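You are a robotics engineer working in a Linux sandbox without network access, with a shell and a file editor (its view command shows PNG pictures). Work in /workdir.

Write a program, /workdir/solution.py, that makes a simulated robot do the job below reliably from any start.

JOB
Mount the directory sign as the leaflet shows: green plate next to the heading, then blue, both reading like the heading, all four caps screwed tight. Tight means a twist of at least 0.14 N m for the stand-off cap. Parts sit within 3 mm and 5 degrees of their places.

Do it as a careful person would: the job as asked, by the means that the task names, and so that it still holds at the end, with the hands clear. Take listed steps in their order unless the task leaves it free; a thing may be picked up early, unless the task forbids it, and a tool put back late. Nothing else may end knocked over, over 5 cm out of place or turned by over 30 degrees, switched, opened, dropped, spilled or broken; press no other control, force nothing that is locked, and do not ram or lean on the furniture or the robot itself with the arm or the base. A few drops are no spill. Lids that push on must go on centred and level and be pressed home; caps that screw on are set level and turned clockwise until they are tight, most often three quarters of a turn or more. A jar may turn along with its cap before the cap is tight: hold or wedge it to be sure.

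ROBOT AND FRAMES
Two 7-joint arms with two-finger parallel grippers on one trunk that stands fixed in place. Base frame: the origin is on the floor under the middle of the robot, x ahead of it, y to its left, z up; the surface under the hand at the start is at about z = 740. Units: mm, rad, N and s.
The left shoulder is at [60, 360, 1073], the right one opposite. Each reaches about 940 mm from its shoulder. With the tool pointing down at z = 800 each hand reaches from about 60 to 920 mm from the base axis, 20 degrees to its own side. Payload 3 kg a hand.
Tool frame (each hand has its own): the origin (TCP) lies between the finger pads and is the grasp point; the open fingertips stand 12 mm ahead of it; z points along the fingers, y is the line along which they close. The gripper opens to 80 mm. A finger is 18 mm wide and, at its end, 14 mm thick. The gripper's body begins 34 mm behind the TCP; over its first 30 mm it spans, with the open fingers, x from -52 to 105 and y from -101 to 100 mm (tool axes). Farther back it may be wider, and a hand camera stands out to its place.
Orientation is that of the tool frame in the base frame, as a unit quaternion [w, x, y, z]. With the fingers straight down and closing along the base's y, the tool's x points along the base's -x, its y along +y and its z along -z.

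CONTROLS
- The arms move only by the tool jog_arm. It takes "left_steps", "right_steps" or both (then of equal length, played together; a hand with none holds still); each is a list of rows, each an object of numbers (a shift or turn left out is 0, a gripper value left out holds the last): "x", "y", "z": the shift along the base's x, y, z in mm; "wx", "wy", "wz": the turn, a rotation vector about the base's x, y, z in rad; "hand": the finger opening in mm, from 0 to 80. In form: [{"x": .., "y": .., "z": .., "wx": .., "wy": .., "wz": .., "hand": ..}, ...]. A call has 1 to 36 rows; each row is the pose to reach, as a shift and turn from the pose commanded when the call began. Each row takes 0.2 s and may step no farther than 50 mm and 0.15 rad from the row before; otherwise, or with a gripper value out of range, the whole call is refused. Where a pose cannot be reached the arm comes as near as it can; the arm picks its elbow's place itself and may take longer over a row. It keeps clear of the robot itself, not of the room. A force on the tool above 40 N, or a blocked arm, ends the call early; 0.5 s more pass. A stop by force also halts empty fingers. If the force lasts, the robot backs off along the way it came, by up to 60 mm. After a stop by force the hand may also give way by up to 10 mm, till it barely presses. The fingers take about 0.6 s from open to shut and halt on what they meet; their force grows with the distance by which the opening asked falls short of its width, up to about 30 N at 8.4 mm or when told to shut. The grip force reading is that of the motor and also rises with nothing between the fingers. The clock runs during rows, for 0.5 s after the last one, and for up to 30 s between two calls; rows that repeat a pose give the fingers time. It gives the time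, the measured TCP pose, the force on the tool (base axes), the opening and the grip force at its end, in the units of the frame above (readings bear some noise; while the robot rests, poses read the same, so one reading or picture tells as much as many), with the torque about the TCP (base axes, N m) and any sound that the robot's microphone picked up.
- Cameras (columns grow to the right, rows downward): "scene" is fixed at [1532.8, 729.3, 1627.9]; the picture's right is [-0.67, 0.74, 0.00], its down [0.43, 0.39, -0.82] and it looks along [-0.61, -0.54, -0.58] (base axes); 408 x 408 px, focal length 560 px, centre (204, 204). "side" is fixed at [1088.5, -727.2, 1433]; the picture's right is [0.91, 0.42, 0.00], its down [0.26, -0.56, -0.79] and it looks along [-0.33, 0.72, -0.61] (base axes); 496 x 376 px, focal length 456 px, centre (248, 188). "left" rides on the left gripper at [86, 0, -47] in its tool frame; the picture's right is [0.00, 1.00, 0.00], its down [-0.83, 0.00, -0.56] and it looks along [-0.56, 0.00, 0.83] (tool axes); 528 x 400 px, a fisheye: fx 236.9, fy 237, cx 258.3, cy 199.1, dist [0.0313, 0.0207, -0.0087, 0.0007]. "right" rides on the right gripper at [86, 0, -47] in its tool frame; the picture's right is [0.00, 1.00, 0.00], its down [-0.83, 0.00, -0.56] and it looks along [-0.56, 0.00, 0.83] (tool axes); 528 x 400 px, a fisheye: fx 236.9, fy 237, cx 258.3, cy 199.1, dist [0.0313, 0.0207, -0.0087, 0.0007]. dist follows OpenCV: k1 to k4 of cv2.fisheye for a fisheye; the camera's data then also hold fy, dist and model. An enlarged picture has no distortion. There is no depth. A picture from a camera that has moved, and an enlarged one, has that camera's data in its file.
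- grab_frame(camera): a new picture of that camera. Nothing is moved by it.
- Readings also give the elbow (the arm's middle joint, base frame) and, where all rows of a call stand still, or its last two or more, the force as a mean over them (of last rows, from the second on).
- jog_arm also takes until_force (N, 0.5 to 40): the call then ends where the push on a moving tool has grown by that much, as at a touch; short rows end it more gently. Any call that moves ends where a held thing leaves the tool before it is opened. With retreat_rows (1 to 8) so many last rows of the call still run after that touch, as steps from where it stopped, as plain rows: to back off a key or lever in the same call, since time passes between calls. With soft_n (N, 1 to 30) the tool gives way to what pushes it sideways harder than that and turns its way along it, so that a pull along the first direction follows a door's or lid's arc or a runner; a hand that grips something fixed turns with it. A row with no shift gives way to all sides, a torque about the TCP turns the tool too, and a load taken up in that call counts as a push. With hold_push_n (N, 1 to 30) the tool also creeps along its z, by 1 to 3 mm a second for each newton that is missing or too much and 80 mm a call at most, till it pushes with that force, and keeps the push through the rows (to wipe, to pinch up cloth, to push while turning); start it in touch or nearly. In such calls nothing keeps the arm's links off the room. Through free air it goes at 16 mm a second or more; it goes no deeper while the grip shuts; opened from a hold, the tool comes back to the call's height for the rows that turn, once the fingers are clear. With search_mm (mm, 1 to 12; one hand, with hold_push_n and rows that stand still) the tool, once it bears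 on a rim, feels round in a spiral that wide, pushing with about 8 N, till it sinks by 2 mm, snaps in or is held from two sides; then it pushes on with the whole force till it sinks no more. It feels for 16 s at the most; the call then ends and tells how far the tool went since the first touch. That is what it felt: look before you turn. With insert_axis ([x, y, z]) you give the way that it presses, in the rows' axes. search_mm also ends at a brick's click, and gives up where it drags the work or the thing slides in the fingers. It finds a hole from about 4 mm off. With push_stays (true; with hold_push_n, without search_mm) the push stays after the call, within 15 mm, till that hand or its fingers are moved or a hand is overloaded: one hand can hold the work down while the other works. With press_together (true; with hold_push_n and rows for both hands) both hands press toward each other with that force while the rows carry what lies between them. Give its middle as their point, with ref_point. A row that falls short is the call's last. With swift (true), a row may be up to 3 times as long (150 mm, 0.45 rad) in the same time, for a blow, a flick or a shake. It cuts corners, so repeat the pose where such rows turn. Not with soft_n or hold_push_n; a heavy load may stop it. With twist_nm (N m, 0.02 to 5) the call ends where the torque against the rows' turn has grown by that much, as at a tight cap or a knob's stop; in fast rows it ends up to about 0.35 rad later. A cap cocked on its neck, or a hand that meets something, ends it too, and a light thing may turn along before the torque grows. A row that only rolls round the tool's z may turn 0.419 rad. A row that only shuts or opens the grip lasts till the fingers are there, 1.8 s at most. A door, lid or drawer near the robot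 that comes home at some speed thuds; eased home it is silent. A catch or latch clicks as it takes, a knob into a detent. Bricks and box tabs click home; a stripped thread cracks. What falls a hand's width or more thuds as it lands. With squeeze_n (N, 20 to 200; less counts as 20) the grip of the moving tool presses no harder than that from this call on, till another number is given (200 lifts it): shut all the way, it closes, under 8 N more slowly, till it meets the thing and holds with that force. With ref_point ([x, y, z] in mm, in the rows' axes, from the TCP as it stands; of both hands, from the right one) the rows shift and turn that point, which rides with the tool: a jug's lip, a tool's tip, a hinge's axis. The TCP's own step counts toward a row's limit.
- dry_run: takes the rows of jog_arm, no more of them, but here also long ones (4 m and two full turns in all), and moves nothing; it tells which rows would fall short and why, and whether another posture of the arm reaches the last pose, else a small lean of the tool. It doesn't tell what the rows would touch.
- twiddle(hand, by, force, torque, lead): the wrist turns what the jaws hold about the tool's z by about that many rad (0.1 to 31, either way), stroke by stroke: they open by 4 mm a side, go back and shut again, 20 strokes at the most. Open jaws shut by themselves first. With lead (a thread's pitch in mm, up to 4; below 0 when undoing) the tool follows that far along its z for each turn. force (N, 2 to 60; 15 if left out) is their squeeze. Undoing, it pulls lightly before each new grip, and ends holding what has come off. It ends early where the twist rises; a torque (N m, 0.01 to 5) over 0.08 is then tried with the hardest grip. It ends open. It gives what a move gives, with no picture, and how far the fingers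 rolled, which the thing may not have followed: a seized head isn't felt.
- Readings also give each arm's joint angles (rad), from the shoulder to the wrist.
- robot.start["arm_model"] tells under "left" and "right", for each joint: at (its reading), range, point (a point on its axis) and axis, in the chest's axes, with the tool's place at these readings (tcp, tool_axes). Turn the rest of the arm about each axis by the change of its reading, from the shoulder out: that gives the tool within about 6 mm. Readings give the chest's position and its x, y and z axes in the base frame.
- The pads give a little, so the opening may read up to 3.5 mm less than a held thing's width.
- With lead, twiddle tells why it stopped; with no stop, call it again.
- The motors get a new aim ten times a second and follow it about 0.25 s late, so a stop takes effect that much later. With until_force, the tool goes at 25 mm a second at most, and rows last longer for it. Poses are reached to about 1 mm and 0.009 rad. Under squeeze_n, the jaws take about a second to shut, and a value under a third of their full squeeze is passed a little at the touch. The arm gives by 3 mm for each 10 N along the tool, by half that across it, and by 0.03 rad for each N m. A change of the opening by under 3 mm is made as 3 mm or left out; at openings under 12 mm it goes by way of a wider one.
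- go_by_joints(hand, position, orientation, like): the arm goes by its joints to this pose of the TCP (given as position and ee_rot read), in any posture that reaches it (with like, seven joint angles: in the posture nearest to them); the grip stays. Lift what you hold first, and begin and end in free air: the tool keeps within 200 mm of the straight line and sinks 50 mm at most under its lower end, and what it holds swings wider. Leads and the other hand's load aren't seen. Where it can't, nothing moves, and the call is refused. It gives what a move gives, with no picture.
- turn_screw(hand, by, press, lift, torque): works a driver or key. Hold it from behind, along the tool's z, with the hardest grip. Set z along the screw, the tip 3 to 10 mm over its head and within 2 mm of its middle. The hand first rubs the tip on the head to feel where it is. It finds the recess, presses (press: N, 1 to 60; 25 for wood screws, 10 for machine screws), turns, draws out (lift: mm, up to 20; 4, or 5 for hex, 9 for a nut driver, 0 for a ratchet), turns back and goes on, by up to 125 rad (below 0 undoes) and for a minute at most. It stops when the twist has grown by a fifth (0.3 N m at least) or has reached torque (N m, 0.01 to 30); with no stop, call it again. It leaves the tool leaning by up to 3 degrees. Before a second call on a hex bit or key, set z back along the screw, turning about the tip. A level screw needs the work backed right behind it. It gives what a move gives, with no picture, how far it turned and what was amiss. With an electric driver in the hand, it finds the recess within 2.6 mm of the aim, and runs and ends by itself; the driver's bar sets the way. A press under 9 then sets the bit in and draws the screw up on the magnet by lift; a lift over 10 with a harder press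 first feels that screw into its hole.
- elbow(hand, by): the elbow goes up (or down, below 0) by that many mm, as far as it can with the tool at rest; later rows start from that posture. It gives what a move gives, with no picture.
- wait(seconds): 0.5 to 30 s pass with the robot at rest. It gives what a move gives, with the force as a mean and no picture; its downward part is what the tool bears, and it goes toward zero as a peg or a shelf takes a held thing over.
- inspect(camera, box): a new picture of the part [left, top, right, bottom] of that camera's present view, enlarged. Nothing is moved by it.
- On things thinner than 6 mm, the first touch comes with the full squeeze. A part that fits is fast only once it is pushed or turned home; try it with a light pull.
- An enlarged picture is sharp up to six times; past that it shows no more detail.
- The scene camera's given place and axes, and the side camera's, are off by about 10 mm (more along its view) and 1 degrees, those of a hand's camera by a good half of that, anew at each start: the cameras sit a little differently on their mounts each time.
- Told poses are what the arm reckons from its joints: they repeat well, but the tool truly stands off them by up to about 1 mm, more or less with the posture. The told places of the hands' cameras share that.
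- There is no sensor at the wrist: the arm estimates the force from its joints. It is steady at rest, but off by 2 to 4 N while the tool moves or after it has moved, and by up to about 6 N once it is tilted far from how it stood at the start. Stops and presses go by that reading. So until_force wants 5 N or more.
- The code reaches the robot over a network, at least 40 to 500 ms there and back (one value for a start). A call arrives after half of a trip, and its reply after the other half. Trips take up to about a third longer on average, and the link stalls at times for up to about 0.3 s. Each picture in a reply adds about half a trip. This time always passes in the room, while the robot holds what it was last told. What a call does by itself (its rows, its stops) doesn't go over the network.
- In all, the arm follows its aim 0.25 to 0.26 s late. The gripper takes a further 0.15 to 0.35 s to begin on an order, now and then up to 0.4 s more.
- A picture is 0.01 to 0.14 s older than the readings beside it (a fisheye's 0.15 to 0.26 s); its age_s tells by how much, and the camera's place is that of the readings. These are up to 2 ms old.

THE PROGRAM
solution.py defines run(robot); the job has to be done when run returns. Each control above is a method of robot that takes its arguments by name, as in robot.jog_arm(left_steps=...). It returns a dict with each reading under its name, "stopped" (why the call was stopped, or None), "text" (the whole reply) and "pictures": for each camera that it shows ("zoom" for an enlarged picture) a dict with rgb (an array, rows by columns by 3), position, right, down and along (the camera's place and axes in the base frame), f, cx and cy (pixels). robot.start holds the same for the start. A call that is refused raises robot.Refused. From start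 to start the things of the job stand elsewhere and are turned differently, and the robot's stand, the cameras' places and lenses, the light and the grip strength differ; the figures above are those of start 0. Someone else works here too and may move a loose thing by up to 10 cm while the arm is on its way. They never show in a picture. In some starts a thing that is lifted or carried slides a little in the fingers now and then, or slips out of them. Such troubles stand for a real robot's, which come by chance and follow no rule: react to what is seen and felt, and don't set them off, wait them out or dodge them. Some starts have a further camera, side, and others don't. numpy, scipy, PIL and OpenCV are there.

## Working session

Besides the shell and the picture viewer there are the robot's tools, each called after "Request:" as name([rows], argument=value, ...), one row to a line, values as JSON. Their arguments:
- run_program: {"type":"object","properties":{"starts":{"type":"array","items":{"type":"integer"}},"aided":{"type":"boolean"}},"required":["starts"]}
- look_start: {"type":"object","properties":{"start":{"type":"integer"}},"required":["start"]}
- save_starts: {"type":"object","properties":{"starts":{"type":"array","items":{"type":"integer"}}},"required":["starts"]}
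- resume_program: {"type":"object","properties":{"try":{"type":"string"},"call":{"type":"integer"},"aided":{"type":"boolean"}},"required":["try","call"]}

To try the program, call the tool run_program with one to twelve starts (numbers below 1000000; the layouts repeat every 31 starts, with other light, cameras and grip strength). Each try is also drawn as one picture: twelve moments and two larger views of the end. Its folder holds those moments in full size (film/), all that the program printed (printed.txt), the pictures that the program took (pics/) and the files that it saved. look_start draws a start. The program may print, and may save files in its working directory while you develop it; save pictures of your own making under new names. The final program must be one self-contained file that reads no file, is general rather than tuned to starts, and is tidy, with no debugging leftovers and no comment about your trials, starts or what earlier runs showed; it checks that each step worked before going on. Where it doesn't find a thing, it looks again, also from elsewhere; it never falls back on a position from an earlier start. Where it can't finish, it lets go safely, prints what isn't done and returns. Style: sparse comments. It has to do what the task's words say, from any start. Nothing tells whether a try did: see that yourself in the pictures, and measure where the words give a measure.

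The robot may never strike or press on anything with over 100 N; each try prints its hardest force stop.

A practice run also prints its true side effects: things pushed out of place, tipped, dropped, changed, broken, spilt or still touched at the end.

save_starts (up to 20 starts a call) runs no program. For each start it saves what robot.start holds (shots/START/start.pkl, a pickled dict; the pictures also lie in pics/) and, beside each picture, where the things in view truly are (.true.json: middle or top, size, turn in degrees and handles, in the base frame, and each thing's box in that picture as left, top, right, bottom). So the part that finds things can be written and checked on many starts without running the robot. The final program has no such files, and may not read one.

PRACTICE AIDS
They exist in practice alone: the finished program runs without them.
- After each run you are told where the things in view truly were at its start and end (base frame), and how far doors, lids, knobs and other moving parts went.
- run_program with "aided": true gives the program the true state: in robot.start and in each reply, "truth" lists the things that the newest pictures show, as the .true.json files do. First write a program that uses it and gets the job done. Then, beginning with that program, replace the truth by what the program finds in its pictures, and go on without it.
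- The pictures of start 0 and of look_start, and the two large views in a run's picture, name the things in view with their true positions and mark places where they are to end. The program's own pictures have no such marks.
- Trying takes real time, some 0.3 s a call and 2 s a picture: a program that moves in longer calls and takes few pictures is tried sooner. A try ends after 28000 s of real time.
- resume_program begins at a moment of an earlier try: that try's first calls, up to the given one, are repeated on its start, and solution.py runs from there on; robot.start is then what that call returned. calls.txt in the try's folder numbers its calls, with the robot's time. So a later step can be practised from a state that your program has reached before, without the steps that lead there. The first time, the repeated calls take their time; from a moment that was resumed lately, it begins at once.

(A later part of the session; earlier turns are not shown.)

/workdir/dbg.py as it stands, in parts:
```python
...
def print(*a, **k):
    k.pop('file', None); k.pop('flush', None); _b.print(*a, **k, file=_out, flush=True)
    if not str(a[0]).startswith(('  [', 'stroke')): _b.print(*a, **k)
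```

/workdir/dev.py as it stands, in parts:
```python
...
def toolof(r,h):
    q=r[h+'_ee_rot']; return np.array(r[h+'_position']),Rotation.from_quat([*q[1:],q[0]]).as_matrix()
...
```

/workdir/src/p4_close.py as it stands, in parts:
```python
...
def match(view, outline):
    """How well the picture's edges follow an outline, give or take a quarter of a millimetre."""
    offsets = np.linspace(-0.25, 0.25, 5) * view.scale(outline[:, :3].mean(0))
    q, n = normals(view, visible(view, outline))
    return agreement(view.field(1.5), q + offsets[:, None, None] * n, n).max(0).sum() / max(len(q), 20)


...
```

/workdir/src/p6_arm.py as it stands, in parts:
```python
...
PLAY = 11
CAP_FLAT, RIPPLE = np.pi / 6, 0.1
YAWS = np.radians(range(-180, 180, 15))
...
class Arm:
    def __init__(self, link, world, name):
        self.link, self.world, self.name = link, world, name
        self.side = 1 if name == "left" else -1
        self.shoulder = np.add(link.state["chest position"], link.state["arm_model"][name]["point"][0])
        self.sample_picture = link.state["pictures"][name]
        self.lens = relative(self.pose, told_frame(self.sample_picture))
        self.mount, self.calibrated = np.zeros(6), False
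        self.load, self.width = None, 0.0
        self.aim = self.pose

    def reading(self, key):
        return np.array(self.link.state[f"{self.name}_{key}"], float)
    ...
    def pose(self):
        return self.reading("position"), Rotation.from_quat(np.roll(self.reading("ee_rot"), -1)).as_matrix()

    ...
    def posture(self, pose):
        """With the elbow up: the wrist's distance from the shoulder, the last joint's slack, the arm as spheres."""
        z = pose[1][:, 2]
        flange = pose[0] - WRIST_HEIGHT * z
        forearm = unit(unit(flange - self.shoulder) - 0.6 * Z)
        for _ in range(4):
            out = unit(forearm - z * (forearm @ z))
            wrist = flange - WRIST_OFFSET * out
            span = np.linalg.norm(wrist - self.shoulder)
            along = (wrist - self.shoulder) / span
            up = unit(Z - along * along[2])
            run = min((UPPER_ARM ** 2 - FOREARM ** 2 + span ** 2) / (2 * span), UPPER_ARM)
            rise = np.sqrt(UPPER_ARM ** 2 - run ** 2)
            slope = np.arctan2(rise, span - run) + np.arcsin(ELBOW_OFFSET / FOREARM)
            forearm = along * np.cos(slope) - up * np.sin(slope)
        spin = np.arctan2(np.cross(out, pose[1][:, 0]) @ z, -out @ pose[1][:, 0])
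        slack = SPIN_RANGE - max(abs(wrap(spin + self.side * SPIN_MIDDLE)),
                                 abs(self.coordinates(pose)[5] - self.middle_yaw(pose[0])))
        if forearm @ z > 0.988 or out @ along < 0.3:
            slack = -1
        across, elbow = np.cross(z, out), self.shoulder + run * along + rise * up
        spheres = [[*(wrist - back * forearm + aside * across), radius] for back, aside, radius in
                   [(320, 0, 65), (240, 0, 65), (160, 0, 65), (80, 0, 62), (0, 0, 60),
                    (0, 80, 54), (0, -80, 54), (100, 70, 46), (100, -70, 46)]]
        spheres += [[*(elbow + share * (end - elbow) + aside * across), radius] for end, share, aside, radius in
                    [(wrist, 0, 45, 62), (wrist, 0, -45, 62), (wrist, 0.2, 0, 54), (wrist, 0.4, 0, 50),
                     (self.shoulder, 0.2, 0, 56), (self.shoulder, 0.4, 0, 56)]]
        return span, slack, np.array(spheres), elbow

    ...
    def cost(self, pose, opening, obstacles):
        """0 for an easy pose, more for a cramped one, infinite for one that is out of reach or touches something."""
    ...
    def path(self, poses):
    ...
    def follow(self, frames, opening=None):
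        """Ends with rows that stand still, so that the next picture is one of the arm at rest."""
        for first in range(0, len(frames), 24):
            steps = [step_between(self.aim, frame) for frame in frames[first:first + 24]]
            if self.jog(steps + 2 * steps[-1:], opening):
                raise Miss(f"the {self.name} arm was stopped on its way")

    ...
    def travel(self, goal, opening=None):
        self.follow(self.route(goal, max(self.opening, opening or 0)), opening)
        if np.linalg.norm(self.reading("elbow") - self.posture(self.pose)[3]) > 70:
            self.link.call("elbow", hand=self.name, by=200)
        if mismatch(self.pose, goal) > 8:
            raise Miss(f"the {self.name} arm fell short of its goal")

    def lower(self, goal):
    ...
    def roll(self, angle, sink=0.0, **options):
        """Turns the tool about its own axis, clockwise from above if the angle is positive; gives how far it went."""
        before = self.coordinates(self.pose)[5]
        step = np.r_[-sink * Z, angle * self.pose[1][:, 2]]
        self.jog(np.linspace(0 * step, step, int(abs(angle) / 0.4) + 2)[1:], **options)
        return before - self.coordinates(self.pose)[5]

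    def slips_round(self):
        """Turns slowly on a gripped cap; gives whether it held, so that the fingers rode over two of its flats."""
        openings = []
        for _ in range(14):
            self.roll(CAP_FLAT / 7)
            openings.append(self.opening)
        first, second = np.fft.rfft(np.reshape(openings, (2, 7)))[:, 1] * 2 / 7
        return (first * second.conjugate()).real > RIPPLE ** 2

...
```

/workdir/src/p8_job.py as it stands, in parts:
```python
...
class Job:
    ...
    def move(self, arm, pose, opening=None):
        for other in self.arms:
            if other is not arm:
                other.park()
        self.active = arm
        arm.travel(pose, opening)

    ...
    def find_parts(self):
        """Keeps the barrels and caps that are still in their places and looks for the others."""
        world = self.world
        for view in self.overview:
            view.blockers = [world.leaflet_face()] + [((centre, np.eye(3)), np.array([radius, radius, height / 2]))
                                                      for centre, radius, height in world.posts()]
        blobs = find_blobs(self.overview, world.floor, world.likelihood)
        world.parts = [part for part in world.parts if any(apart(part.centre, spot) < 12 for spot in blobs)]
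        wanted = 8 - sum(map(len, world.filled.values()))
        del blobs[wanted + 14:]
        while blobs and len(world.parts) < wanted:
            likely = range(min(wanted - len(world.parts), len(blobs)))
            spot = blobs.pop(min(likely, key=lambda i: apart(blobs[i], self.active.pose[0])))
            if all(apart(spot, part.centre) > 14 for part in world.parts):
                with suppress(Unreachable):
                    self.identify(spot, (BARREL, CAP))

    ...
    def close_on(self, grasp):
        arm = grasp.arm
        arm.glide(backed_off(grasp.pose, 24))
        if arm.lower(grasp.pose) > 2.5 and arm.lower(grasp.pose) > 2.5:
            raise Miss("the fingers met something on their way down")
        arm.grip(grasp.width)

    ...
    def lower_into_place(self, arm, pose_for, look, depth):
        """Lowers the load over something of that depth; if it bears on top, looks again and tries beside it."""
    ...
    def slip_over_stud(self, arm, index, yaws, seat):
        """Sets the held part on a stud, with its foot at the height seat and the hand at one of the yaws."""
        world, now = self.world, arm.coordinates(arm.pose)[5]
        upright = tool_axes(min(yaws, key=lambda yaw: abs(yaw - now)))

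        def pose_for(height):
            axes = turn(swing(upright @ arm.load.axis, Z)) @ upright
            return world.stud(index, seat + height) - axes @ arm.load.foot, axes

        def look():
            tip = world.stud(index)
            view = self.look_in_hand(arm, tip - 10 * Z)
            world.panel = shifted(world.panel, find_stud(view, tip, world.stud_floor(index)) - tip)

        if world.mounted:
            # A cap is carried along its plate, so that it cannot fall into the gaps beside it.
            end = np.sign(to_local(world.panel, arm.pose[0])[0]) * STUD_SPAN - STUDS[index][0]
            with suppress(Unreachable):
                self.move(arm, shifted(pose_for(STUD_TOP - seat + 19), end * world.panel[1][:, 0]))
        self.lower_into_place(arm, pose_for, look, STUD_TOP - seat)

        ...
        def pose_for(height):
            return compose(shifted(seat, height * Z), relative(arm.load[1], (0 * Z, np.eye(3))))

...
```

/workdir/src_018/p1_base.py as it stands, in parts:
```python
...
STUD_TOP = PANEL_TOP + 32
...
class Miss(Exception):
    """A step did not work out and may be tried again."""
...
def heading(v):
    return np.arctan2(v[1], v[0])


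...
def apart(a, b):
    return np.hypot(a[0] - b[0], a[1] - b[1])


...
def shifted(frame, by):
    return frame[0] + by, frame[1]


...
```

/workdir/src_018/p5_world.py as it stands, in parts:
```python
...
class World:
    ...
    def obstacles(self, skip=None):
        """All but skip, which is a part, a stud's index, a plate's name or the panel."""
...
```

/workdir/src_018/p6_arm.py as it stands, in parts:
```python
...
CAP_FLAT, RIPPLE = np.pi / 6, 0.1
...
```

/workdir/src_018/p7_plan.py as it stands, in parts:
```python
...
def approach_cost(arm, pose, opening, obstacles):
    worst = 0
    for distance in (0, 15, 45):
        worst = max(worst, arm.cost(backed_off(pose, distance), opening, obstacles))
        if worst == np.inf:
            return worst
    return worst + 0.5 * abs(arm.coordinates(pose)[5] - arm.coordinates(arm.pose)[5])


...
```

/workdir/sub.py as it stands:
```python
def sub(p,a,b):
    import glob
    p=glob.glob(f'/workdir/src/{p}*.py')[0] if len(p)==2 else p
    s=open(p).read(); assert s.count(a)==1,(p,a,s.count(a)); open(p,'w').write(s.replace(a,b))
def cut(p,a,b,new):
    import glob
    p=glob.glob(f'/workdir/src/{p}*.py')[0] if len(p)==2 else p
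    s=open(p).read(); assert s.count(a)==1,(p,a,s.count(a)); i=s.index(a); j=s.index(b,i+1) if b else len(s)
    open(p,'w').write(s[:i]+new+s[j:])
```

```bash
cd /workdir && sed -i 's/(wrist, 0.2, 0, 54), (wrist, 0.4, 0, 50)/(wrist, 0.2, 0, 60), (wrist, 0.4, 0, 54)/' src/p6_arm.py && cat > t35.py <<'E'
from t25 import *
import os,re
out=[]
for d in sorted(glob.glob('runs/01[6-9]*')+glob.glob('runs/02*')):
    run=os.path.basename(d); L=Log(run)
    for line in open(d+'/trace.txt'):
        m=re.match(r'\s+\[(\d+) t\d+\] slips_round (\w+)',line)
        if m:
            n=int(m[1]); rs=L.R[n-15:n]; h='left' if 'left_steps' in rs[-1][1] else 'right'
            yaw=np.unwrap([heading(toolof(r[2],h)[1][:,0]) for r in rs]); op=np.array([r[2][h+'_opening'] for r in rs]); tq=[r[2][h+'_torque'][2] for r in rs]
            out.append((run,n,m[2],h,yaw,op,tq))
            print(run[4:],n,m[2][0],h[0],'roll %.0f'%np.degrees(yaw[0]-yaw[-1]),' '.join('%d'%round(10*(o-op.min())) for o in op), '|',op.min())
pickle.dump(out,open('slips.pkl','wb'))
E
python3 t35.py | head -90
```

```text
start24 358 F r roll 60 3 3 3 0 0 0 0 3 3 3 3 3 0 0 0 | 20.8
start24 386 F r roll 60 3 3 3 0 0 0 0 3 3 3 3 3 0 0 0 | 20.8
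start24 414 F r roll 60 3 3 3 0 0 0 0 3 3 3 3 3 0 0 0 | 20.8
start24 432 F r roll 60 3 3 3 0 0 0 0 3 3 3 3 3 0 0 0 | 20.8
start24 450 T r roll 60 3 3 3 3 0 0 0 3 3 3 3 3 0 0 0 | 20.8
start24 563 T r roll 60 3 3 3 3 0 0 0 0 3 3 3 3 3 0 0 | 20.8
start25 577 T l roll 59 4 4 2 0 0 0 2 2 4 4 2 2 0 0 2 | 20.7
start25 644 F l roll 60 2 2 0 0 2 2 4 4 4 2 2 0 0 2 2 | 20.7
start25 672 F l roll 60 2 2 0 0 2 2 4 4 4 2 2 0 0 2 2 | 20.7
start25 700 F l roll 60 4 2 0 0 2 2 4 4 4 2 2 0 0 2 2 | 20.7
start25 728 F l roll 60 4 2 0 0 0 2 2 4 4 4 2 0 0 2 2 | 20.7
start25 756 T l roll 59 4 2 0 0 0 2 2 4 4 2 2 0 0 2 2 | 20.7
start25 827 T l roll 60 0 0 2 2 4 4 4 2 0 0 0 2 4 4 4 | 20.7
start25 907 T l roll 60 2 2 4 4 2 2 0 0 2 2 4 4 4 2 2 | 20.7
start28 486 T l roll 60 2 0 0 2 3 4 5 5 3 1 0 0 2 4 5 | 20.7
start28 558 T l roll 60 2 4 5 5 4 2 0 0 1 3 5 5 5 3 2 | 20.7
start28 624 T l roll 60 0 2 3 5 5 4 3 1 0 1 3 4 5 5 4 | 20.7
start28 758 T l roll 60 3 4 5 5 3 2 0 0 2 4 5 5 4 2 1 | 20.7
start9 388 T r roll 59 8 8 8 4 0 0 4 4 8 8 8 4 4 0 0 | 20.7
start9 466 T r roll 60 4 0 0 4 4 8 8 8 4 4 0 0 4 4 8 | 20.7
start9 529 T l roll 60 4 8 8 8 4 0 0 0 4 8 8 8 4 4 0 | 20.7
start9 595 T l roll 60 8 8 4 4 0 0 4 8 8 8 4 4 0 0 4 | 20.7
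```

```bash
cd /workdir && cat > e3.py <<'E'
from sub import *
sub('p6','CAP_FLAT, RIPPLE = np.pi / 6, 0.1','CAP_FLAT, RIPPLE = np.pi / 5, 0.08')
sub('p6','''        for _ in range(14):
            self.roll(CAP_FLAT / 7)''','''        for _ in range(12):
            self.roll(CAP_FLAT / 6)''')
sub('p6','np.reshape(openings, (2, 7)))[:, 1] * 2 / 7','np.reshape(openings, (2, 6)))[:, 1] / 3')
sub('p6','''        self.aim = self.pose

''','''        self.aim, self.setbacks = self.pose, []

''')
sub('p6','''                raise Miss(f"the {self.name} arm was stopped on its way")''','''                self.give_up(frames[-1], "was stopped on its way")''')
sub('p6','''            raise Miss(f"the {self.name} arm fell short of its goal")
''','''            self.give_up(goal, "fell short of its goal")

    def give_up(self, goal, why):
        self.setbacks.append(goal)
        raise Miss(f"the {self.name} arm {why}")
''')
sub('p7','''    return worst + 0.5 * abs(''','''    worst += sum(25 * (apart(failed[0], pose[0]) < 20) * (1 + (failed[1][:, 0] @ pose[1][:, 0] > 0.9))
                 for failed in arm.setbacks)
    return worst + 0.5 * abs(''')
sub('p8','''            raise Miss("the fingers met something on their way down")''','''            arm.give_up(grasp.pose, "met something on its way down")''')
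cut('p8','''            with suppress(Unreachable):
                self.move(arm, shifted(pose_for''','''        self.lower_into_place(arm, pose_for, look, STUD_TOP - seat)''','''            over_end = shifted(pose_for(STUD_TOP - seat + 19), end * world.panel[1][:, 0])
            if arm.cost(over_end, arm.opening, world.obstacles()) < 8:
                with suppress(Unreachable):
                    self.move(arm, over_end)
''')
E
python3 e3.py; ./mk d; (python3 t6.py $(seq 0 15) > o1.txt 2>&1 &  python3 t6.py $(seq 16 30) > o2.txt 2>&1; wait); cat o1.txt o2.txt | cut -c1-220
```

```text
1946 solution.py
0 0:19/19 1:19/19 2:0/19 3:19/0 r7 r10 3:19/0 2:0/19 1:19/19 0:19/19 1
1 3:19/19 2:19/19 1:19/19 0:19/19 l6 l6 0:19/19 1:19/19 2:19/19 3:19/19 1
2 1:19/19 0:19/19 3:19/0 2:0/19 r7 r10 2:0/19 3:19/0 0:19/19 1:19/19 1
3 0:19/19 2:19/19 1:19/0 3:19/19 l5 l5 3:19/19 1:19/0 2:19/19 0:19/19 1
4 1:19/0 0:19/19 2:0/19 3:19/0 r7 r31 3:19/0 2:0/19 0:19/19 1:19/0 0
5 2:19/19 0:19/19 1:19/0 <r2 -20,-35 2d> 3:0/19 r6 r8 3:0/19 1:19/19 0:14/13 2:19/19 5
6 0:19/19 2:19/19 <r0 -28,-28 5d> 1:19/0 <l1 -45,78 23d> 3:19/0 r7 r7 3:19/0 1:19/0 2:19/19 0:19/19 9
7 1:19/0 0:19/19 3:19/0 2:19/19 r7 r7 2:19/19 3:19/0 0:19/19 1:19/0 1
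8 2:19/19 3:19/19 0:19/19 1:19/19 l6 l6 1:19/19 0:19/19 3:19/19 2:19/19 1
9 1:19/19 3:19/19 <r1 -30,52 -9d> 0:0/19 <r0 0,-40 -14d> <r1 0,30 -20d> <l3 80,0 -34d> <r0 -100,-0 -54d> 2:0/19 r7 r10 2:0/19 0:0/19 3:19/0 1:19/19 11
10 2:19/19 0:19/19 <r2 -60,-104 14d> 3:0/19 1:0/19 r6 r6 1:0/19 3:0/19 0:19/19 2:19/19 6
11 3:19/19 1:19/19 2:19/0 0:19/19 l6 l6 0:19/19 2:19/0 1:19/19 3:19/19 4
12 2:19/19 0:19/19 <l0 -69,-40 9d> 3:0/19 1:0/19 r6 r6 1:0/19 3:0/19 0:19/19 2:19/19 6
13 0:0/19 1:19/0 <l1 -58,-16 12d> <r1 -17,10 14d> 2:0/19 3:19/0 r10 r11 3:19/19 2:0/19 1:19/19 0:0/19 2
14 0:19/19 2:19/19 1:19/0 3:19/19 l5 l5 3:19/19 1:19/0 2:19/19 0:19/19 1
15 0:0/19 1:19/19 2:0/19 3:19/19 r8 r12 3:19/19 2:0/19 1:19/19 0:0/19 1
16 3:19/19 1:19/19 2:19/19 0:19/19 l6 l6 0:19/19 2:19/19 1:19/19 3:19/19 4
17 3:0/19 <l0 30,0 -5d> 2:19/19 1:0/19 0:19/19 r6 r6 0:19/19 1:0/19 2:19/19 3:0/19 2
18 1:19/19 3:19/0 0:19/19 2:19/19 l8 l12 2:19/19 0:19/19 3:19/0 1:19/19 4
19 3:19/19 1:19/19 2:19/0 0:19/0 l6 l6 0:19/0 2:19/0 1:19/19 3:19/19 1
20 1:19/19 0:19/19 2:0/19 3:19/0 r7 r9 3:19/0 2:0/19 0:19/19 1:19/19 1
21 0:19/19 2:19/19 1:19/19 3:19/19 l5 l5 3:19/19 1:19/19 2:19/19 0:19/19 1
22 2:19/0 3:0/19 0:19/0 <r3 -87,23 -18d> 1:19/19 r39 r6 1:19/19 0:19/0 3:19/19 2:19/0 2
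23 2:19/19 0:19/19 3:0/19 <r3 -16,-58 -12d> <l0 -10,-3 -10d> 1:0/19 r6 r6 1:0/19 3:0/19 0:19/19 2:19/19 10
24 0:19/19 2:0/19 <r2 -120,-0 -18d> <r3 0,-40 -24d> <r2 -21,-21 -22dp> 1:0/19 3:0/19 r6 r6 3:0/19 1:0/19 <r2 52,30 -22dp> 2:19/19 0:19/19 16
25 <l3 -14,-14 3dp> <l2 0,80 14d> <r1 87,-50 31d> 3:19/19 1:19/19 2:19/0 <l2 -29,8 37d> <l2 -60,-0 49d> 0:19/0 r5 r5 0:19/0 2:19/0 1:19/19 3:19/19 16
26 1:19/19 3:19/19 <l1 -55,-95 19d> 0:0/19 2:0/19 r5 r5 2:0/19 0:0/19 3:19/19 1:19/19 5
27 2:19/19 0:19/19 <r0 -60,-104 20d> 3:0/19 <r1 8,-29 14d> 1:0/19 r6 r8 1:0/19 3:0/19 0:19/19 2:19/19 8
28 3:7/7 1:19/19 2:19/0 0:19/0 r5 r5 0:19/0 2:19/0 1:19/19 3:19/19 1
29 1:19/19 0:19/19 3:19/0 2:0/19 r7 r10 2:0/19 3:19/0 0:19/19 1:19/19 0
30 1:19/19 0:19/19 3:19/0 2:19/19 l8 l12 2:19/19 3:19/0 0:19/19 1:19/19 4
```

Request:
run_program(starts=[5,6,10,13,21,22], aided=true)

```text
start 5: the program ran to its end; ended at 884 s after 554 calls; force stops 0; side effects: none; picture: runs/019_start5/film.png
truly, at the start (base frame, mm): directory panel middle [675.0, -11.0, 764.0], turned 18.0 degrees; stand-off barrel middle [562.0, 180.0, 756.0], turned 118.0 degrees; stand-off barrel middle [526.0, 348.0, 756.0], turned -67.0 degrees; stand-off barrel middle [643.0, 291.0, 756.0], turned -32.0 degrees; stand-off barrel middle [533.0, 243.0, 756.0], turned -65.0 degrees; green door plate middle [654.0, -275.0, 760.0], turned -178.0 degrees; blue door plate middle [657.0, -371.0, 760.0], turned -178.0 degrees; stand-off cap middle [797.0, 201.0, 753.0], turned 3.0 degrees; stand-off cap middle [863.0, 172.0, 747.0], turned 27.0 degrees; stand-off cap middle [666.0, 182.0, 753.0], turned -138.0 degrees; stand-off cap middle [695.0, 285.0, 753.0], turned 90.0 degrees; plate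 board middle [656.0, -323.0, 749.0], turned 92.0 degrees; directory leaflet middle [381.0, -21.0, 873.0], turned 89.0 degrees; stand-off board middle [650.0, 285.0, 743.0], turned 90.0 degrees
truly, at the end (base frame, mm): directory panel middle [650.0, -40.0, 764.0], turned 11.0 degrees; stand-off barrel middle [556.0, -117.0, 767.0], turned 80.0 degrees; stand-off barrel middle [752.0, -2.0, 767.0], turned -70.0 degrees; stand-off barrel middle [541.0, -43.0, 767.0], turned -34.0 degrees; stand-off barrel middle [768.0, -77.0, 767.0], turned -65.0 degrees; green door plate middle [646.0, -22.0, 779.0], turned 11.0 degrees; blue door plate middle [662.0, -97.0, 779.0], turned 11.0 degrees; stand-off cap middle [753.0, -2.0, 789.0], turned -9.0 degrees; stand-off cap middle [556.0, -118.0, 789.0], turned 53.0 degrees; stand-off cap middle [767.0, -76.0, 789.0], turned -145.0 degrees; stand-off cap middle [541.0, -44.0, 789.0], turned -34.0 degrees; printed yellow t-shirt middle [679.0, -563.0, 772.0], its own corners (two of the hem, then the upper outer ends) [[674.0, -484.0, 741.0], [683.0, -556.0, 741.0], [581.0, -613.0, 741.0], [756.0, -509.0, 741.0]], the middle of its top edge [657.0, -647.0, 745.0], 20% lying open; plate board middle [656.0, -323.0, 749.0], turned 92.0 degrees; stand-off board middle [650.0, 285.0, 743.0], turned 90.0 degrees
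Trouble in mounting the green plate: it is not seen to be done.
The sign is mounted.

start 6: the program ran to its end; ended at 923 s after 533 calls; force stops 0; side effects: none; picture: runs/019_start6/film.png
truly, at the start (base frame, mm): directory panel middle [724.0, 61.0, 764.0], turned 10.0 degrees; stand-off barrel middle [566.0, 439.0, 756.0], turned 110.0 degrees; stand-off barrel middle [523.0, 312.0, 756.0], turned -148.0 degrees; stand-off barrel middle [588.0, 273.0, 756.0], turned 32.0 degrees; stand-off barrel middle [628.0, 421.0, 756.0], turned -98.0 degrees; green door plate middle [654.0, -173.0, 760.0], turned 180.0 degrees; blue door plate middle [653.0, -269.0, 760.0], turned 180.0 degrees; stand-off cap middle [802.0, 310.0, 753.0], turned 154.0 degrees; stand-off cap middle [748.0, 333.0, 753.0], turned 87.0 degrees; stand-off cap middle [706.0, 291.0, 753.0], turned 164.0 degrees; stand-off cap middle [688.0, 468.0, 753.0], turned -75.0 degrees; plate board middle [653.0, -221.0, 749.0], turned 90.0 degrees; stand-off board middle [658.0, 384.0, 743.0], turned 89.0 degrees; directory leaflet middle [388.0, 99.0, 873.0], turned 90.0 degrees; printed yellow t-shirt middle [679.0, -463.0, 772.0], its own corners (two of the hem, then the upper outer ends) [[674.0, -384.0, 741.0], [683.0, -456.0, 741.0], [581.0, -513.0, 741.0], [756.0, -409.0, 741.0]], the middle of its top edge [657.0, -547.0, 745.0], 20% lying open; handle board middle [432.0, 500.0, 598.0], turned 90.0 degrees
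truly, at the end (base frame, mm): directory panel middle [666.0, 96.0, 764.0], turned 35.0 degrees; stand-off barrel middle [745.0, 172.0, 767.0], turned 126.0 degrees; stand-off barrel middle [789.0, 111.0, 767.0], turned -155.0 degrees; stand-off barrel middle [567.0, 48.0, 767.0], turned 54.0 degrees; stand-off barrel middle [611.0, -14.0, 767.0], turned -84.0 degrees; green door plate middle [656.0, 111.0, 779.0], turned 35.0 degrees; blue door plate middle [700.0, 49.0, 779.0], turned 35.0 degrees; stand-off cap middle [788.0, 111.0, 789.0], turned 138.0 degrees; stand-off cap middle [568.0, 49.0, 789.0], turned 74.0 degrees; stand-off cap middle [744.0, 173.0, 789.0], turned 152.0 degrees; stand-off cap middle [611.0, -14.0, 789.0], turned -77.0 degrees; printed yellow t-shirt middle [679.0, -463.0, 772.0], its own corners (two of the hem, then the upper outer ends) [[674.0, -384.0, 741.0], [683.0, -456.0, 741.0], [581.0, -513.0, 741.0], [756.0, -409.0, 741.0]], the middle of its top edge [657.0, -547.0, 745.0], 20% lying open; stand-off board middle [658.0, 384.0, 743.0], turned 89.0 degrees; directory leaflet middle [388.0, 99.0, 873.0], turned 90.0 degrees
Trouble in mounting the blue plate: what was held has slipped out.
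The sign is mounted.

start 10: the program ran to its end; ended at 1150 s after 568 calls; force stops 1, the hardest at 40 N; side effects: none; picture: runs/019_start10/film.png
truly, at the start (base frame, mm): directory panel middle [755.0, -71.0, 764.0], turned -15.0 degrees; stand-off barrel middle [427.0, 212.0, 750.0], turned 13.0 degrees; stand-off barrel middle [597.0, 269.0, 756.0], turned -30.0 degrees; stand-off barrel middle [571.0, 140.0, 756.0], turned -17.0 degrees; stand-off barrel middle [615.0, 197.0, 756.0], turned 52.0 degrees; green door plate middle [650.0, -327.0, 760.0], turned 180.0 degrees; blue door plate middle [650.0, -423.0, 760.0], turned 180.0 degrees; stand-off cap middle [867.0, 172.0, 747.0], turned 96.0 degrees; stand-off cap middle [778.0, 214.0, 753.0], turned 176.0 degrees; stand-off cap middle [697.0, 140.0, 753.0], turned 67.0 degrees; stand-off cap middle [713.0, 203.0, 753.0], turned 59.0 degrees; stand-off board middle [650.0, 235.0, 743.0], turned 90.0 degrees; plate board middle [650.0, -375.0, 749.0], turned 90.0 degrees; directory leaflet middle [390.0, -70.0, 873.0], turned 90.0 degrees
truly, at the end (base frame, mm): directory panel middle [685.0, -140.0, 764.0], turned 1.0 degrees; stand-off barrel middle [793.0, -121.0, 767.0], turned 19.0 degrees; stand-off barrel middle [794.0, -197.0, 767.0], turned -35.0 degrees; stand-off barrel middle [577.0, -200.0, 767.0], turned -1.0 degrees; stand-off barrel middle [577.0, -123.0, 767.0], turned 62.0 degrees; green door plate middle [685.0, -122.0, 779.0], turned 1.0 degrees; blue door plate middle [685.0, -198.0, 779.0], turned 1.0 degrees; stand-off cap middle [578.0, -200.0, 789.0], turned 77.0 degrees; stand-off cap middle [577.0, -124.0, 789.0], turned 165.0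 degrees; stand-off cap middle [793.0, -121.0, 789.0], turned 62.0 degrees; stand-off cap middle [794.0, -197.0, 789.0], turned 48.0 degrees; plate board middle [650.0, -375.0, 749.0], turned 90.0 degrees; printed yellow t-shirt middle [679.0, -613.0, 772.0], its own corners (two of the hem, then the upper outer ends) [[674.0, -534.0, 741.0], [683.0, -606.0, 741.0], [581.0, -663.0, 741.0], [756.0, -559.0, 741.0]], the middle of its top edge [657.0, -697.0, 745.0], 20% lying open
Trouble in mounting the green plate: what was held has slipped out.
Trouble in mounting the blue plate: what was held has slipped out.
The sign is mounted.

start 13: the program ran to its end; ended at 932 s after 467 calls; force stops 0; side effects: none; picture: runs/019_start13/film.png
truly, at the start (base frame, mm): directory panel middle [778.0, -110.0, 764.0], turned 93.0 degrees; stand-off barrel middle [646.0, 84.0, 756.0], turned 162.0 degrees; stand-off barrel middle [758.0, 244.0, 756.0], turned -162.0 degrees; stand-off barrel middle [648.0, 271.0, 756.0], turned -93.0 degrees; stand-off barrel middle [758.0, 77.0, 756.0], turned -153.0 degrees; green door plate middle [754.0, -370.0, 760.0], turned -179.0 degrees; blue door plate middle [756.0, -466.0, 760.0], turned -179.0 degrees; stand-off cap middle [901.0, 91.0, 753.0], turned 14.0 degrees; stand-off cap middle [855.0, 161.0, 753.0], turned -152.0 degrees; stand-off cap middle [800.0, 116.0, 753.0], turned 91.0 degrees; stand-off cap middle [780.0, 202.0, 753.0], turned -120.0 degrees; directory leaflet middle [482.0, -113.0, 873.0], turned 88.0 degrees; plate board middle [755.0, -418.0, 749.0], turned 91.0 degrees; stand-off board middle [754.0, 185.0, 743.0], turned 91.0 degrees
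truly, at the end (base frame, mm): directory panel middle [700.0, -143.0, 764.0], turned 91.0 degrees; stand-off barrel middle [684.0, -251.0, 767.0], turned 171.0 degrees; stand-off barrel middle [756.0, -33.0, 767.0], turned 149.0 degrees; stand-off barrel middle [760.0, -250.0, 767.0], turned -56.0 degrees; stand-off barrel middle [680.0, -35.0, 767.0], turned -168.0 degrees; green door plate middle [682.0, -143.0, 779.0], turned 91.0 degrees; blue door plate middle [759.0, -141.0, 779.0], turned 91.0 degrees; stand-off cap middle [901.0, 91.0, 753.0], turned 14.0 degrees; stand-off cap middle [855.0, 161.0, 753.0], turned -152.0 degrees; stand-off cap middle [800.0, 116.0, 753.0], turned 91.0 degrees; stand-off cap middle [780.0, 202.0, 753.0], turned -120.0 degrees; directory leaflet middle [482.0, -113.0, 873.0], turned 88.0 degrees
Trouble in mounting a barrel: what was held has slipped out.
Trouble in screwing on a cap: no cap is found within reach.
Trouble in screwing on a cap: no cap is found within reach.
Trouble in screwing on a cap: no cap is found within reach.
Trouble in screwing on a cap: no cap is found within reach.
Trouble in screwing on a cap: no cap is found within reach.
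Trouble in screwing on a cap: no cap is found within reach.
Trouble in screwing on a cap: no cap is found within reach.
Trouble in screwing on a cap: no cap is found within reach.
Trouble in screwing on a cap: no cap is found within reach.
Gave up screwing on a cap.
Not done: 4 caps not tight.

start 21: the program ran to its end; ended at 821 s after 448 calls; force stops 0; side effects: none; picture: runs/019_start21/film.png
truly, at the start (base frame, mm): directory panel middle [595.0, 44.0, 764.0], turned 4.0 degrees; stand-off barrel middle [547.0, -136.0, 749.0], turned 10.0 degrees; stand-off barrel middle [821.0, -278.0, 756.0], turned 10.0 degrees; stand-off barrel middle [862.0, -285.0, 752.0], turned 11.0 degrees; stand-off barrel middle [752.0, -150.0, 753.0], turned -63.0 degrees; green door plate middle [700.0, 277.0, 760.0], turned 0.0 degrees; blue door plate middle [700.0, 373.0, 760.0], turned 0.0 degrees; stand-off cap middle [555.0, -221.0, 753.0], turned -14.0 degrees; stand-off cap middle [448.0, -216.0, 747.0], turned -125.0 degrees; stand-off cap middle [683.0, -155.0, 751.0], turned -34.0 degrees; stand-off cap middle [678.0, -270.0, 753.0], turned 127.0 degrees; plate board middle [700.0, 325.0, 749.0], turned -90.0 degrees; stand-off board middle [700.0, -285.0, 743.0], turned -90.0 degrees; directory leaflet middle [965.0, 30.0, 873.0], turned -90.0 degrees
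truly, at the end (base frame, mm): directory panel middle [595.0, 42.0, 764.0], turned 3.0 degrees; stand-off barrel middle [707.0, -10.0, 767.0], turned 121.0 degrees; stand-off barrel middle [487.0, 55.0, 767.0], turned 7.0 degrees; stand-off barrel middle [703.0, 66.0, 767.0], turned -24.0 degrees; stand-off barrel middle [491.0, -22.0, 767.0], turned -59.0 degrees; green door plate middle [594.0, 60.0, 779.0], turned 3.0 degrees; blue door plate middle [598.0, -15.0, 779.0], turned 3.0 degrees; stand-off cap middle [706.0, -10.0, 789.0], turned -29.0 degrees; stand-off cap middle [702.0, 66.0, 789.0], turned -134.0 degrees; stand-off cap middle [486.0, 54.0, 789.0], turned -50.0 degrees; stand-off cap middle [491.0, -22.0, 789.0], turned 140.0 degrees; printed yellow t-shirt middle [671.0, 563.0, 772.0], its own corners (two of the hem, then the upper outer ends) [[675.0, 484.0, 741.0], [667.0, 556.0, 741.0], [769.0, 612.0, 741.0], [594.0, 508.0, 741.0]], the middle of its top edge [693.0, 647.0, 745.0], 20% lying open
The sign is mounted.

start 22: the program ran to its end; ended at 1049 s after 529 calls; force stops 0; side effects: none; picture: runs/019_start22/film.png
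truly, at the start (base frame, mm): directory panel middle [799.0, 78.0, 764.0], turned -86.0 degrees; stand-off barrel middle [676.0, 462.0, 756.0], turned 113.0 degrees; stand-off barrel middle [770.0, 421.0, 756.0], turned -148.0 degrees; stand-off barrel middle [687.0, 264.0, 756.0], turned -159.0 degrees; stand-off barrel middle [663.0, 425.0, 756.0], turned 71.0 degrees; green door plate middle [761.0, -172.0, 760.0], turned 179.0 degrees; blue door plate middle [759.0, -268.0, 760.0], turned 179.0 degrees; stand-off cap middle [907.0, 367.0, 751.0], turned 154.0 degrees; stand-off cap middle [855.0, 385.0, 753.0], turned 90.0 degrees; stand-off cap middle [787.0, 253.0, 751.0], turned 118.0 degrees; stand-off cap middle [795.0, 385.0, 753.0], turned 90.0 degrees; directory leaflet middle [479.0, 101.0, 873.0], turned 90.0 degrees; plate board middle [760.0, -220.0, 749.0], turned 89.0 degrees
truly, at the end (base frame, mm): directory panel middle [737.0, 86.0, 764.0], turned -103.0 degrees; stand-off barrel middle [779.0, 186.0, 767.0], turned 88.0 degrees; stand-off barrel middle [731.0, -23.0, 767.0], turned -149.0 degrees; stand-off barrel middle [706.0, 204.0, 767.0], turned -171.0 degrees; stand-off barrel middle [656.0, -6.0, 767.0], turned 38.0 degrees; green door plate middle [755.0, 82.0, 779.0], turned -103.0 degrees; blue door plate middle [681.0, 98.0, 779.0], turned -103.0 degrees; stand-off cap middle [705.0, 204.0, 789.0], turned -148.0 degrees; stand-off cap middle [779.0, 187.0, 789.0], turned 79.0 degrees; stand-off cap middle [656.0, -6.0, 789.0], turned 84.0 degrees; stand-off cap middle [730.0, -23.0, 789.0], turned 77.0 degrees; directory leaflet middle [479.0, 101.0, 873.0], turned 90.0 degrees
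The sign is mounted.
```

```bash
cd /workdir; ./tr 019_start13 "no cap is" 6 0 170 | grep -v "None$" | head -30; python3 top.py 13 >/dev/null; PARTS=1 python3 t6.py 13 2 20 22 27 | cut -c1-400
```

```text
 [245 t475] #65 measure_plate [80] [755.53 -465.75 759.35] yaw -178.65 tilt 0.6 err [-0.47 0.25 -0.65] tilt 0 yaw -179.0
 [247 t478] lower short 0.5 right [777.9 -465. 765.2] yaw 3.16 F [-0.8 0.4 0.8] op 69.6 g 0.1
 [248 t480] grip right [777.8 -465.3 764.8] yaw 3.16 F [-1.1 0.2 0.4] op 53.3 g 31.0
 [251 t486] #66 measure_plate [81] [758.46 -141.09 810.51] yaw 91.46 tilt 0.3 err [-0.54 -0.09 -0.49] tilt 1 yaw 91.0
 [253 t489] lower short 1.3 right [759.1 -163.6 783.7] yaw 1.58 F [0.6 1.6 3. ] op 53.3 g 30.8
 [256 t492] sees_mounted True
Trouble in screwing on a cap: no cap is found within reach.
--
 [274 t529] sees_on_stud cap 3 False panel [703.78 -140.55 756.8 ]
 [276 t533] #71 find_part [90] cap [801.54 117.69 753. ] tilt 0.0 m 0.84 err [1.54 1.69 0. ] tilt 0 yaw 91.0
 [277 t533] #72 find_part [91] cap [855.13 164.69 753. ] tilt 0.0 m 0.84 err [0.13 3.69 0. ] tilt 0 yaw -152.0
 [278 t533] #73 find_part [92] cap [779.64 204.15 753. ] tilt 0.0 m 0.80 err [-0.36 2.15 0. ] tilt 0 yaw -120.0
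 [282 t541] #75 find_part [94] cap [903.32 95.59 753. ] tilt 0.0 m 0.86 err [2.32 4.59 0. ] tilt 0 yaw 14.0
Trouble in screwing on a cap: no cap is found within reach.
 [297 t565] #76 find_panel [95, 96, 97, 98, 99, 100] [702.27 -141.1 756.8 ] yaw 91.49 tilt 0.0 err [2.27 1.9 -7.2 ] tilt 0 yaw 91.0
 [299 t577] sees_on_stud cap 3 False panel [702.27 -141.1 756.8 ]
 [301 t580] #80 find_part [102] cap [800.27 116.5 753. ] tilt 0.0 m 0.85 err [0.27 0.5 0. ] tilt 0 yaw 91.0
 [304 t590] #81 find_part [103] cap [781.3 204.81 753. ] tilt 0.0 m 0.86 err [1.3 2.81 0. ] tilt 0 yaw -120.0
 [305 t590] #82 find_part [104] cap [857. 165.14 753. ] tilt 0.0 m 0.84 err [2. 4.14 0. ] tilt 0 yaw -152.0
 [307 t594] #83 find_part [105] cap [903.06 95.4 753. ] tilt 0.0 m 0.87 err [2.06 4.4 0. ] tilt 0 yaw 14.0
Trouble in screwing on a cap: no cap is found within reach.
 [322 t617] #84 find_panel [106, 107, 108, 109, 110, 111] [704.1 -140.62 756.8 ] yaw 91.49 tilt 0.0 err [4.1 2.38 -7.2 ] tilt 0 yaw 91.0
 [324 t629] sees_on_stud cap 3 False panel [704.1 -140.62 756.8 ]
 [326 t633] #88 find_part [113] cap [800.51 116.5 753. ] tilt 0.0 m 0.85 err [0.51 0.5 0. ] tilt 0 yaw 91.0
 [329 t642] #89 find_part [114] cap [782.02 204.86 753. ] tilt 0.0 m 0.87 err [2.02 2.86 0. ] tilt 0 yaw -120.0
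 [330 t642] #90 find_part [115] cap [857.47 165.13 753. ] tilt 0.0 m 0.84 err [2.47 4.13 0. ] tilt 0 yaw -152.0
 [332 t646] #91 find_part [116] cap [902.94 95.5 753. ] tilt 0.0 m 0.88 err [1.94 4.5 0. ] tilt 0 yaw 14.0
Trouble in screwing on a cap: no cap is found within reach.
 [347 t669] #92 find_panel [117, 118, 119, 120, 121, 122] [707.03 -140.31 756.8 ] yaw 91.18 tilt 0.0 err [7.03 2.69 -7.2 ] tilt 0 yaw 91.0
 [349 t681] sees_on_stud cap 3 False panel [707.03 -140.31 756.8 ]
13 0:0/19 1:19/0 <l1 -58,-16 12d> <r1 -17,10 14d> 2:0/19 3:19/0 r10 r11 3:19/19 2:0/19 1:19/19 0:0/19 | [l1 p11 t0 sp610] l0 l0 l0 l0 l1 [l3 p11 t0 sp704] NONE[901.  91. 753.] 4
2 1:19/19 0:19/19 3:19/0 2:0/19 r7 r10 2:0/19 3:19/0 0:19/19 1:19/19 | l0 l0 l0 l0 l0 l1 [l3 p11 t0 sp703] [l11 p40 t0 sp711] 2
20 1:19/19 0:19/19 2:0/19 3:19/0 r7 r9 3:19/0 2:0/19 0:19/19 1:19/19 | [l1 p11 t0 sp415] l4 l0 l7 l0 l0 l0 NONE[913. 236. 747.] 1
22 2:19/0 3:0/19 0:19/0 <r3 -87,23 -18d> 1:19/19 r39 r6 1:19/19 0:19/0 3:19/19 2:19/0 | l0 l0 l0 l0 l7 l0 l12 NONE[907. 367. 751.] 1
27 2:19/19 0:19/19 <r0 -60,-104 20d> 3:0/19 <r1 8,-29 14d> 1:0/19 r6 r8 1:0/19 3:0/19 0:19/19 2:19/19 | l0 [l1 p11 t0 sp470] l0r9 l0 l0 [l3 p12 t0 sp697] [l2 p11 t0 sp694] [l7 p40 t0 sp702] 12
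```

```bash
cd /workdir && ./tr 019_start5 "Trouble" 6 4 170 | head -14; echo; ./tr 019_start6 "Trouble" 4 8 170 | head -16; echo;  ./tr 019_start10 "Trouble\|STOP" 4 6 190 | head -50
```

```text
 [144 t260] #38 measure_plate [50] [654.34 -275.52 759.47] yaw -177.79 tilt 0.4 err [0.34 -0.52 -0.53] tilt 0 yaw -178.0
 [146 t263] lower short 0.1 right [632.3 -276.4 765.5] yaw 0.04 F [0.8 0.6 -0.1] op 70.4 g 0.1
 [147 t265] grip right [632.5 -276.6 765.6] yaw 0.04 F [0.8 1.3 2.9] op 53.4 g 25.1
 [152 t276] #39 measure_plate [51] [647.35 -23.78 811.24] yaw 11.96 tilt 0.2 err [0.35 0.22 -0.76] tilt 0 yaw 12.0
 [154 t279] lower short 1.3 right [665.2 -20.2 784.5] yaw 3.34 F [-0.8 0.7 1.9] op 53.4 g 25.3
 [157 t282] sees_mounted False
Trouble in mounting the green plate: it is not seen to be done.
 [173 t306] #40 find_panel [53, 54, 55, 56, 57, 58] [647.77 -43.2 756.8 ] yaw 11.92 tilt 0.0 err [-0.23 -0.2 -7.2 ] tilt 0 yaw 12.0
 [175 t318] sees_mounted True
 [180 t330] measure_panel [649.01 -42.55 756.8 ] 11.79 err [1.01 0.45 -7.2 ] tilt 0 yaw 12.0
 [182 t334] #43 measure_plate [62] [657.4 -371.13 760.1 ] yaw -177.75 tilt 0.6 err [0.4 -0.13 0.1 ] tilt 0 yaw -178.0

 [196 t374] #49 measure_plate [67] [652.76 -269.67 759.96] yaw 179.57 tilt 0.5 err [-0.24 -0.67 -0.04] tilt 0 yaw 180.0
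 [198 t377] lower short 0.2 right [674.8 -270. 766. ] yaw 3.13 F [-0.1 0.5 2.3] op 69.6 g 0.1
 [199 t379] grip right [674.7 -270.1 765.7] yaw 3.13 F [0.4 0.8 2. ] op 53.6 g 20.9
 [200 t380] STOP stopped in row 3 (right hand): the held thing left the tool; the commanded pose is now the measured 
Trouble in mounting the blue plate: what was held has slipped out.
 [216 t406] #50 find_panel [68, 69, 70, 71, 72, 73] [670.01 94.21 756.8 ] yaw 35.25 tilt 0.0 err [0.01 0.21 -7.2 ] tilt 0 yaw 35.0
 [218 t418] sees_mounted False
 [223 t433] measure_panel [669.91 93.11 756.8 ] 35.37 err [-0.09 -0.89 -7.2 ] tilt 0 yaw 35.0
 [227 t442] #56 measure_plate [77] [652.31 -268.58 759.9 ] yaw 179.45 tilt 0.3 err [-0.69 -0.58 -0.1 ] tilt 0 yaw 179.0
 [229 t446] lower short 0.7 right [674.5 -269. 766.5] yaw 3.13 F [0. 1.7 2.1] op 69.9 g 0.0
 [230 t447] grip right [674.3 -269.1 766. ] yaw 3.13 F [-0.8 2.5 2.4] op 53.6 g 20.9
 [233 t454] #57 measure_plate [78] [703. 46.88 807.56] yaw 35.71 tilt 3.7 err [-0. -1.12 -0.44] tilt 4 yaw 36.0
 [235 t456] #58 measure_plate [79] [703.92 46.1 810.49] yaw 35.38 tilt 0.3 err [-0.08 -0.9 -0.51] tilt 0 yaw 35.0

 [159 t344] measure_panel [688.24 -138.2 756.8 ] 0.60 err [0.24 -1.2 -7.2 ] tilt 0 yaw 1.0
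 [161 t348] #42 measure_plate [54] [649.88 -328.45 759.02] yaw 179.94 tilt 0.2 err [-0.12 -1.45 -0.98] tilt 0 yaw 180.0
 [163 t352] lower short 0.7 right [603.7 -327.7 758.8] yaw 0.00 F [-1.7 0.8 0.7] op 70.0 g 0.1
 [164 t354] grip right [603.8 -327.8 758.7] yaw 0.00 F [-1.5 1. 1. ] op 53.2 g 30.5
 [165 t355] STOP stopped in row 3 (right hand): the held thing left the tool; the commanded pose is now the measured 
Trouble in mounting the green plate: what was held has slipped out.
 [180 t379] #43 find_panel [55, 56, 57, 58, 59, 60] [688.06 -139.65 756.8 ] yaw 0.77 tilt 0.0 err [0.06 -2.65 -7.2 ] tilt 0 yaw 1.0
 [182 t392] sees_mounted False
 [187 t411] measure_panel [688.28 -138.35 756.8 ] 0.62 err [0.28 -1.35 -7.2 ] tilt 0 yaw 1.0
 [189 t415] #51 measure_plate [64] [649.69 -328.21 758.99] yaw 179.60 tilt 1.0 err [-0.31 -1.21 -1.01] tilt 0 yaw 180.0
 [191 t419] lower short 0.6 right [628. -328.4 764.8] yaw -0.00 F [-1.1 1.1 0.8] op 70.0 g 0.0
 [192 t420] grip right [628. -328.4 765. ] yaw -0.00 F [-0.7 0.8 0.6] op 53.5 g 30.5
--
 [205 t442] measure_panel [688.43 -138.29 756.8 ] 0.61 err [0.43 -1.29 -7.2 ] tilt 0 yaw 1.0
 [209 t452] #53 measure_plate [69] [649.48 -424.58 759.46] yaw 179.94 tilt 0.2 err [-0.52 -1.58 -0.54] tilt 0 yaw 180.0
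 [211 t456] lower short 0.2 right [627.5 -424.6 765.7] yaw -0.00 F [-1.2 0.8 1. ] op 70.4 g 0.0
 [212 t458] grip right [627.7 -424.7 764.9] yaw 0.01 F [-0.6 0.2 1.1] op 53.2 g 31.0
 [214 t462] STOP stopped in row 6 (right hand): the held thing left the tool; the commanded pose is now the measured 
Trouble in mounting the blue plate: what was held has slipped out.
 [230 t487] #54 find_panel [70, 71, 72, 73, 74, 75] [688.05 -139.07 756.8 ] yaw 0.61 tilt 0.0 err [0.05 -2.07 -7.2 ] tilt 0 yaw 1.0
 [233 t505] sees_mounted False
 [237 t514] measure_panel [688.39 -138.21 756.8 ] 0.61 err [0.39 -1.21 -7.2 ] tilt 0 yaw 1.0
 [239 t519] #60 measure_plate [79] [657.25 -402.56 759.32] yaw -167.86 tilt 0.1 err [-0.75 -1.56 -0.68] tilt 0 yaw -168.0
 [241 t523] lower short 0.5 right [636.1 -406.9 765.3] yaw 0.21 F [-1.1 0.4 0.8] op 70.0 g 0.0
 [242 t524] grip right [636. -406.9 765.4] yaw 0.21 F [-1.6 1.1 1.2] op 53.5 g 31.3
```

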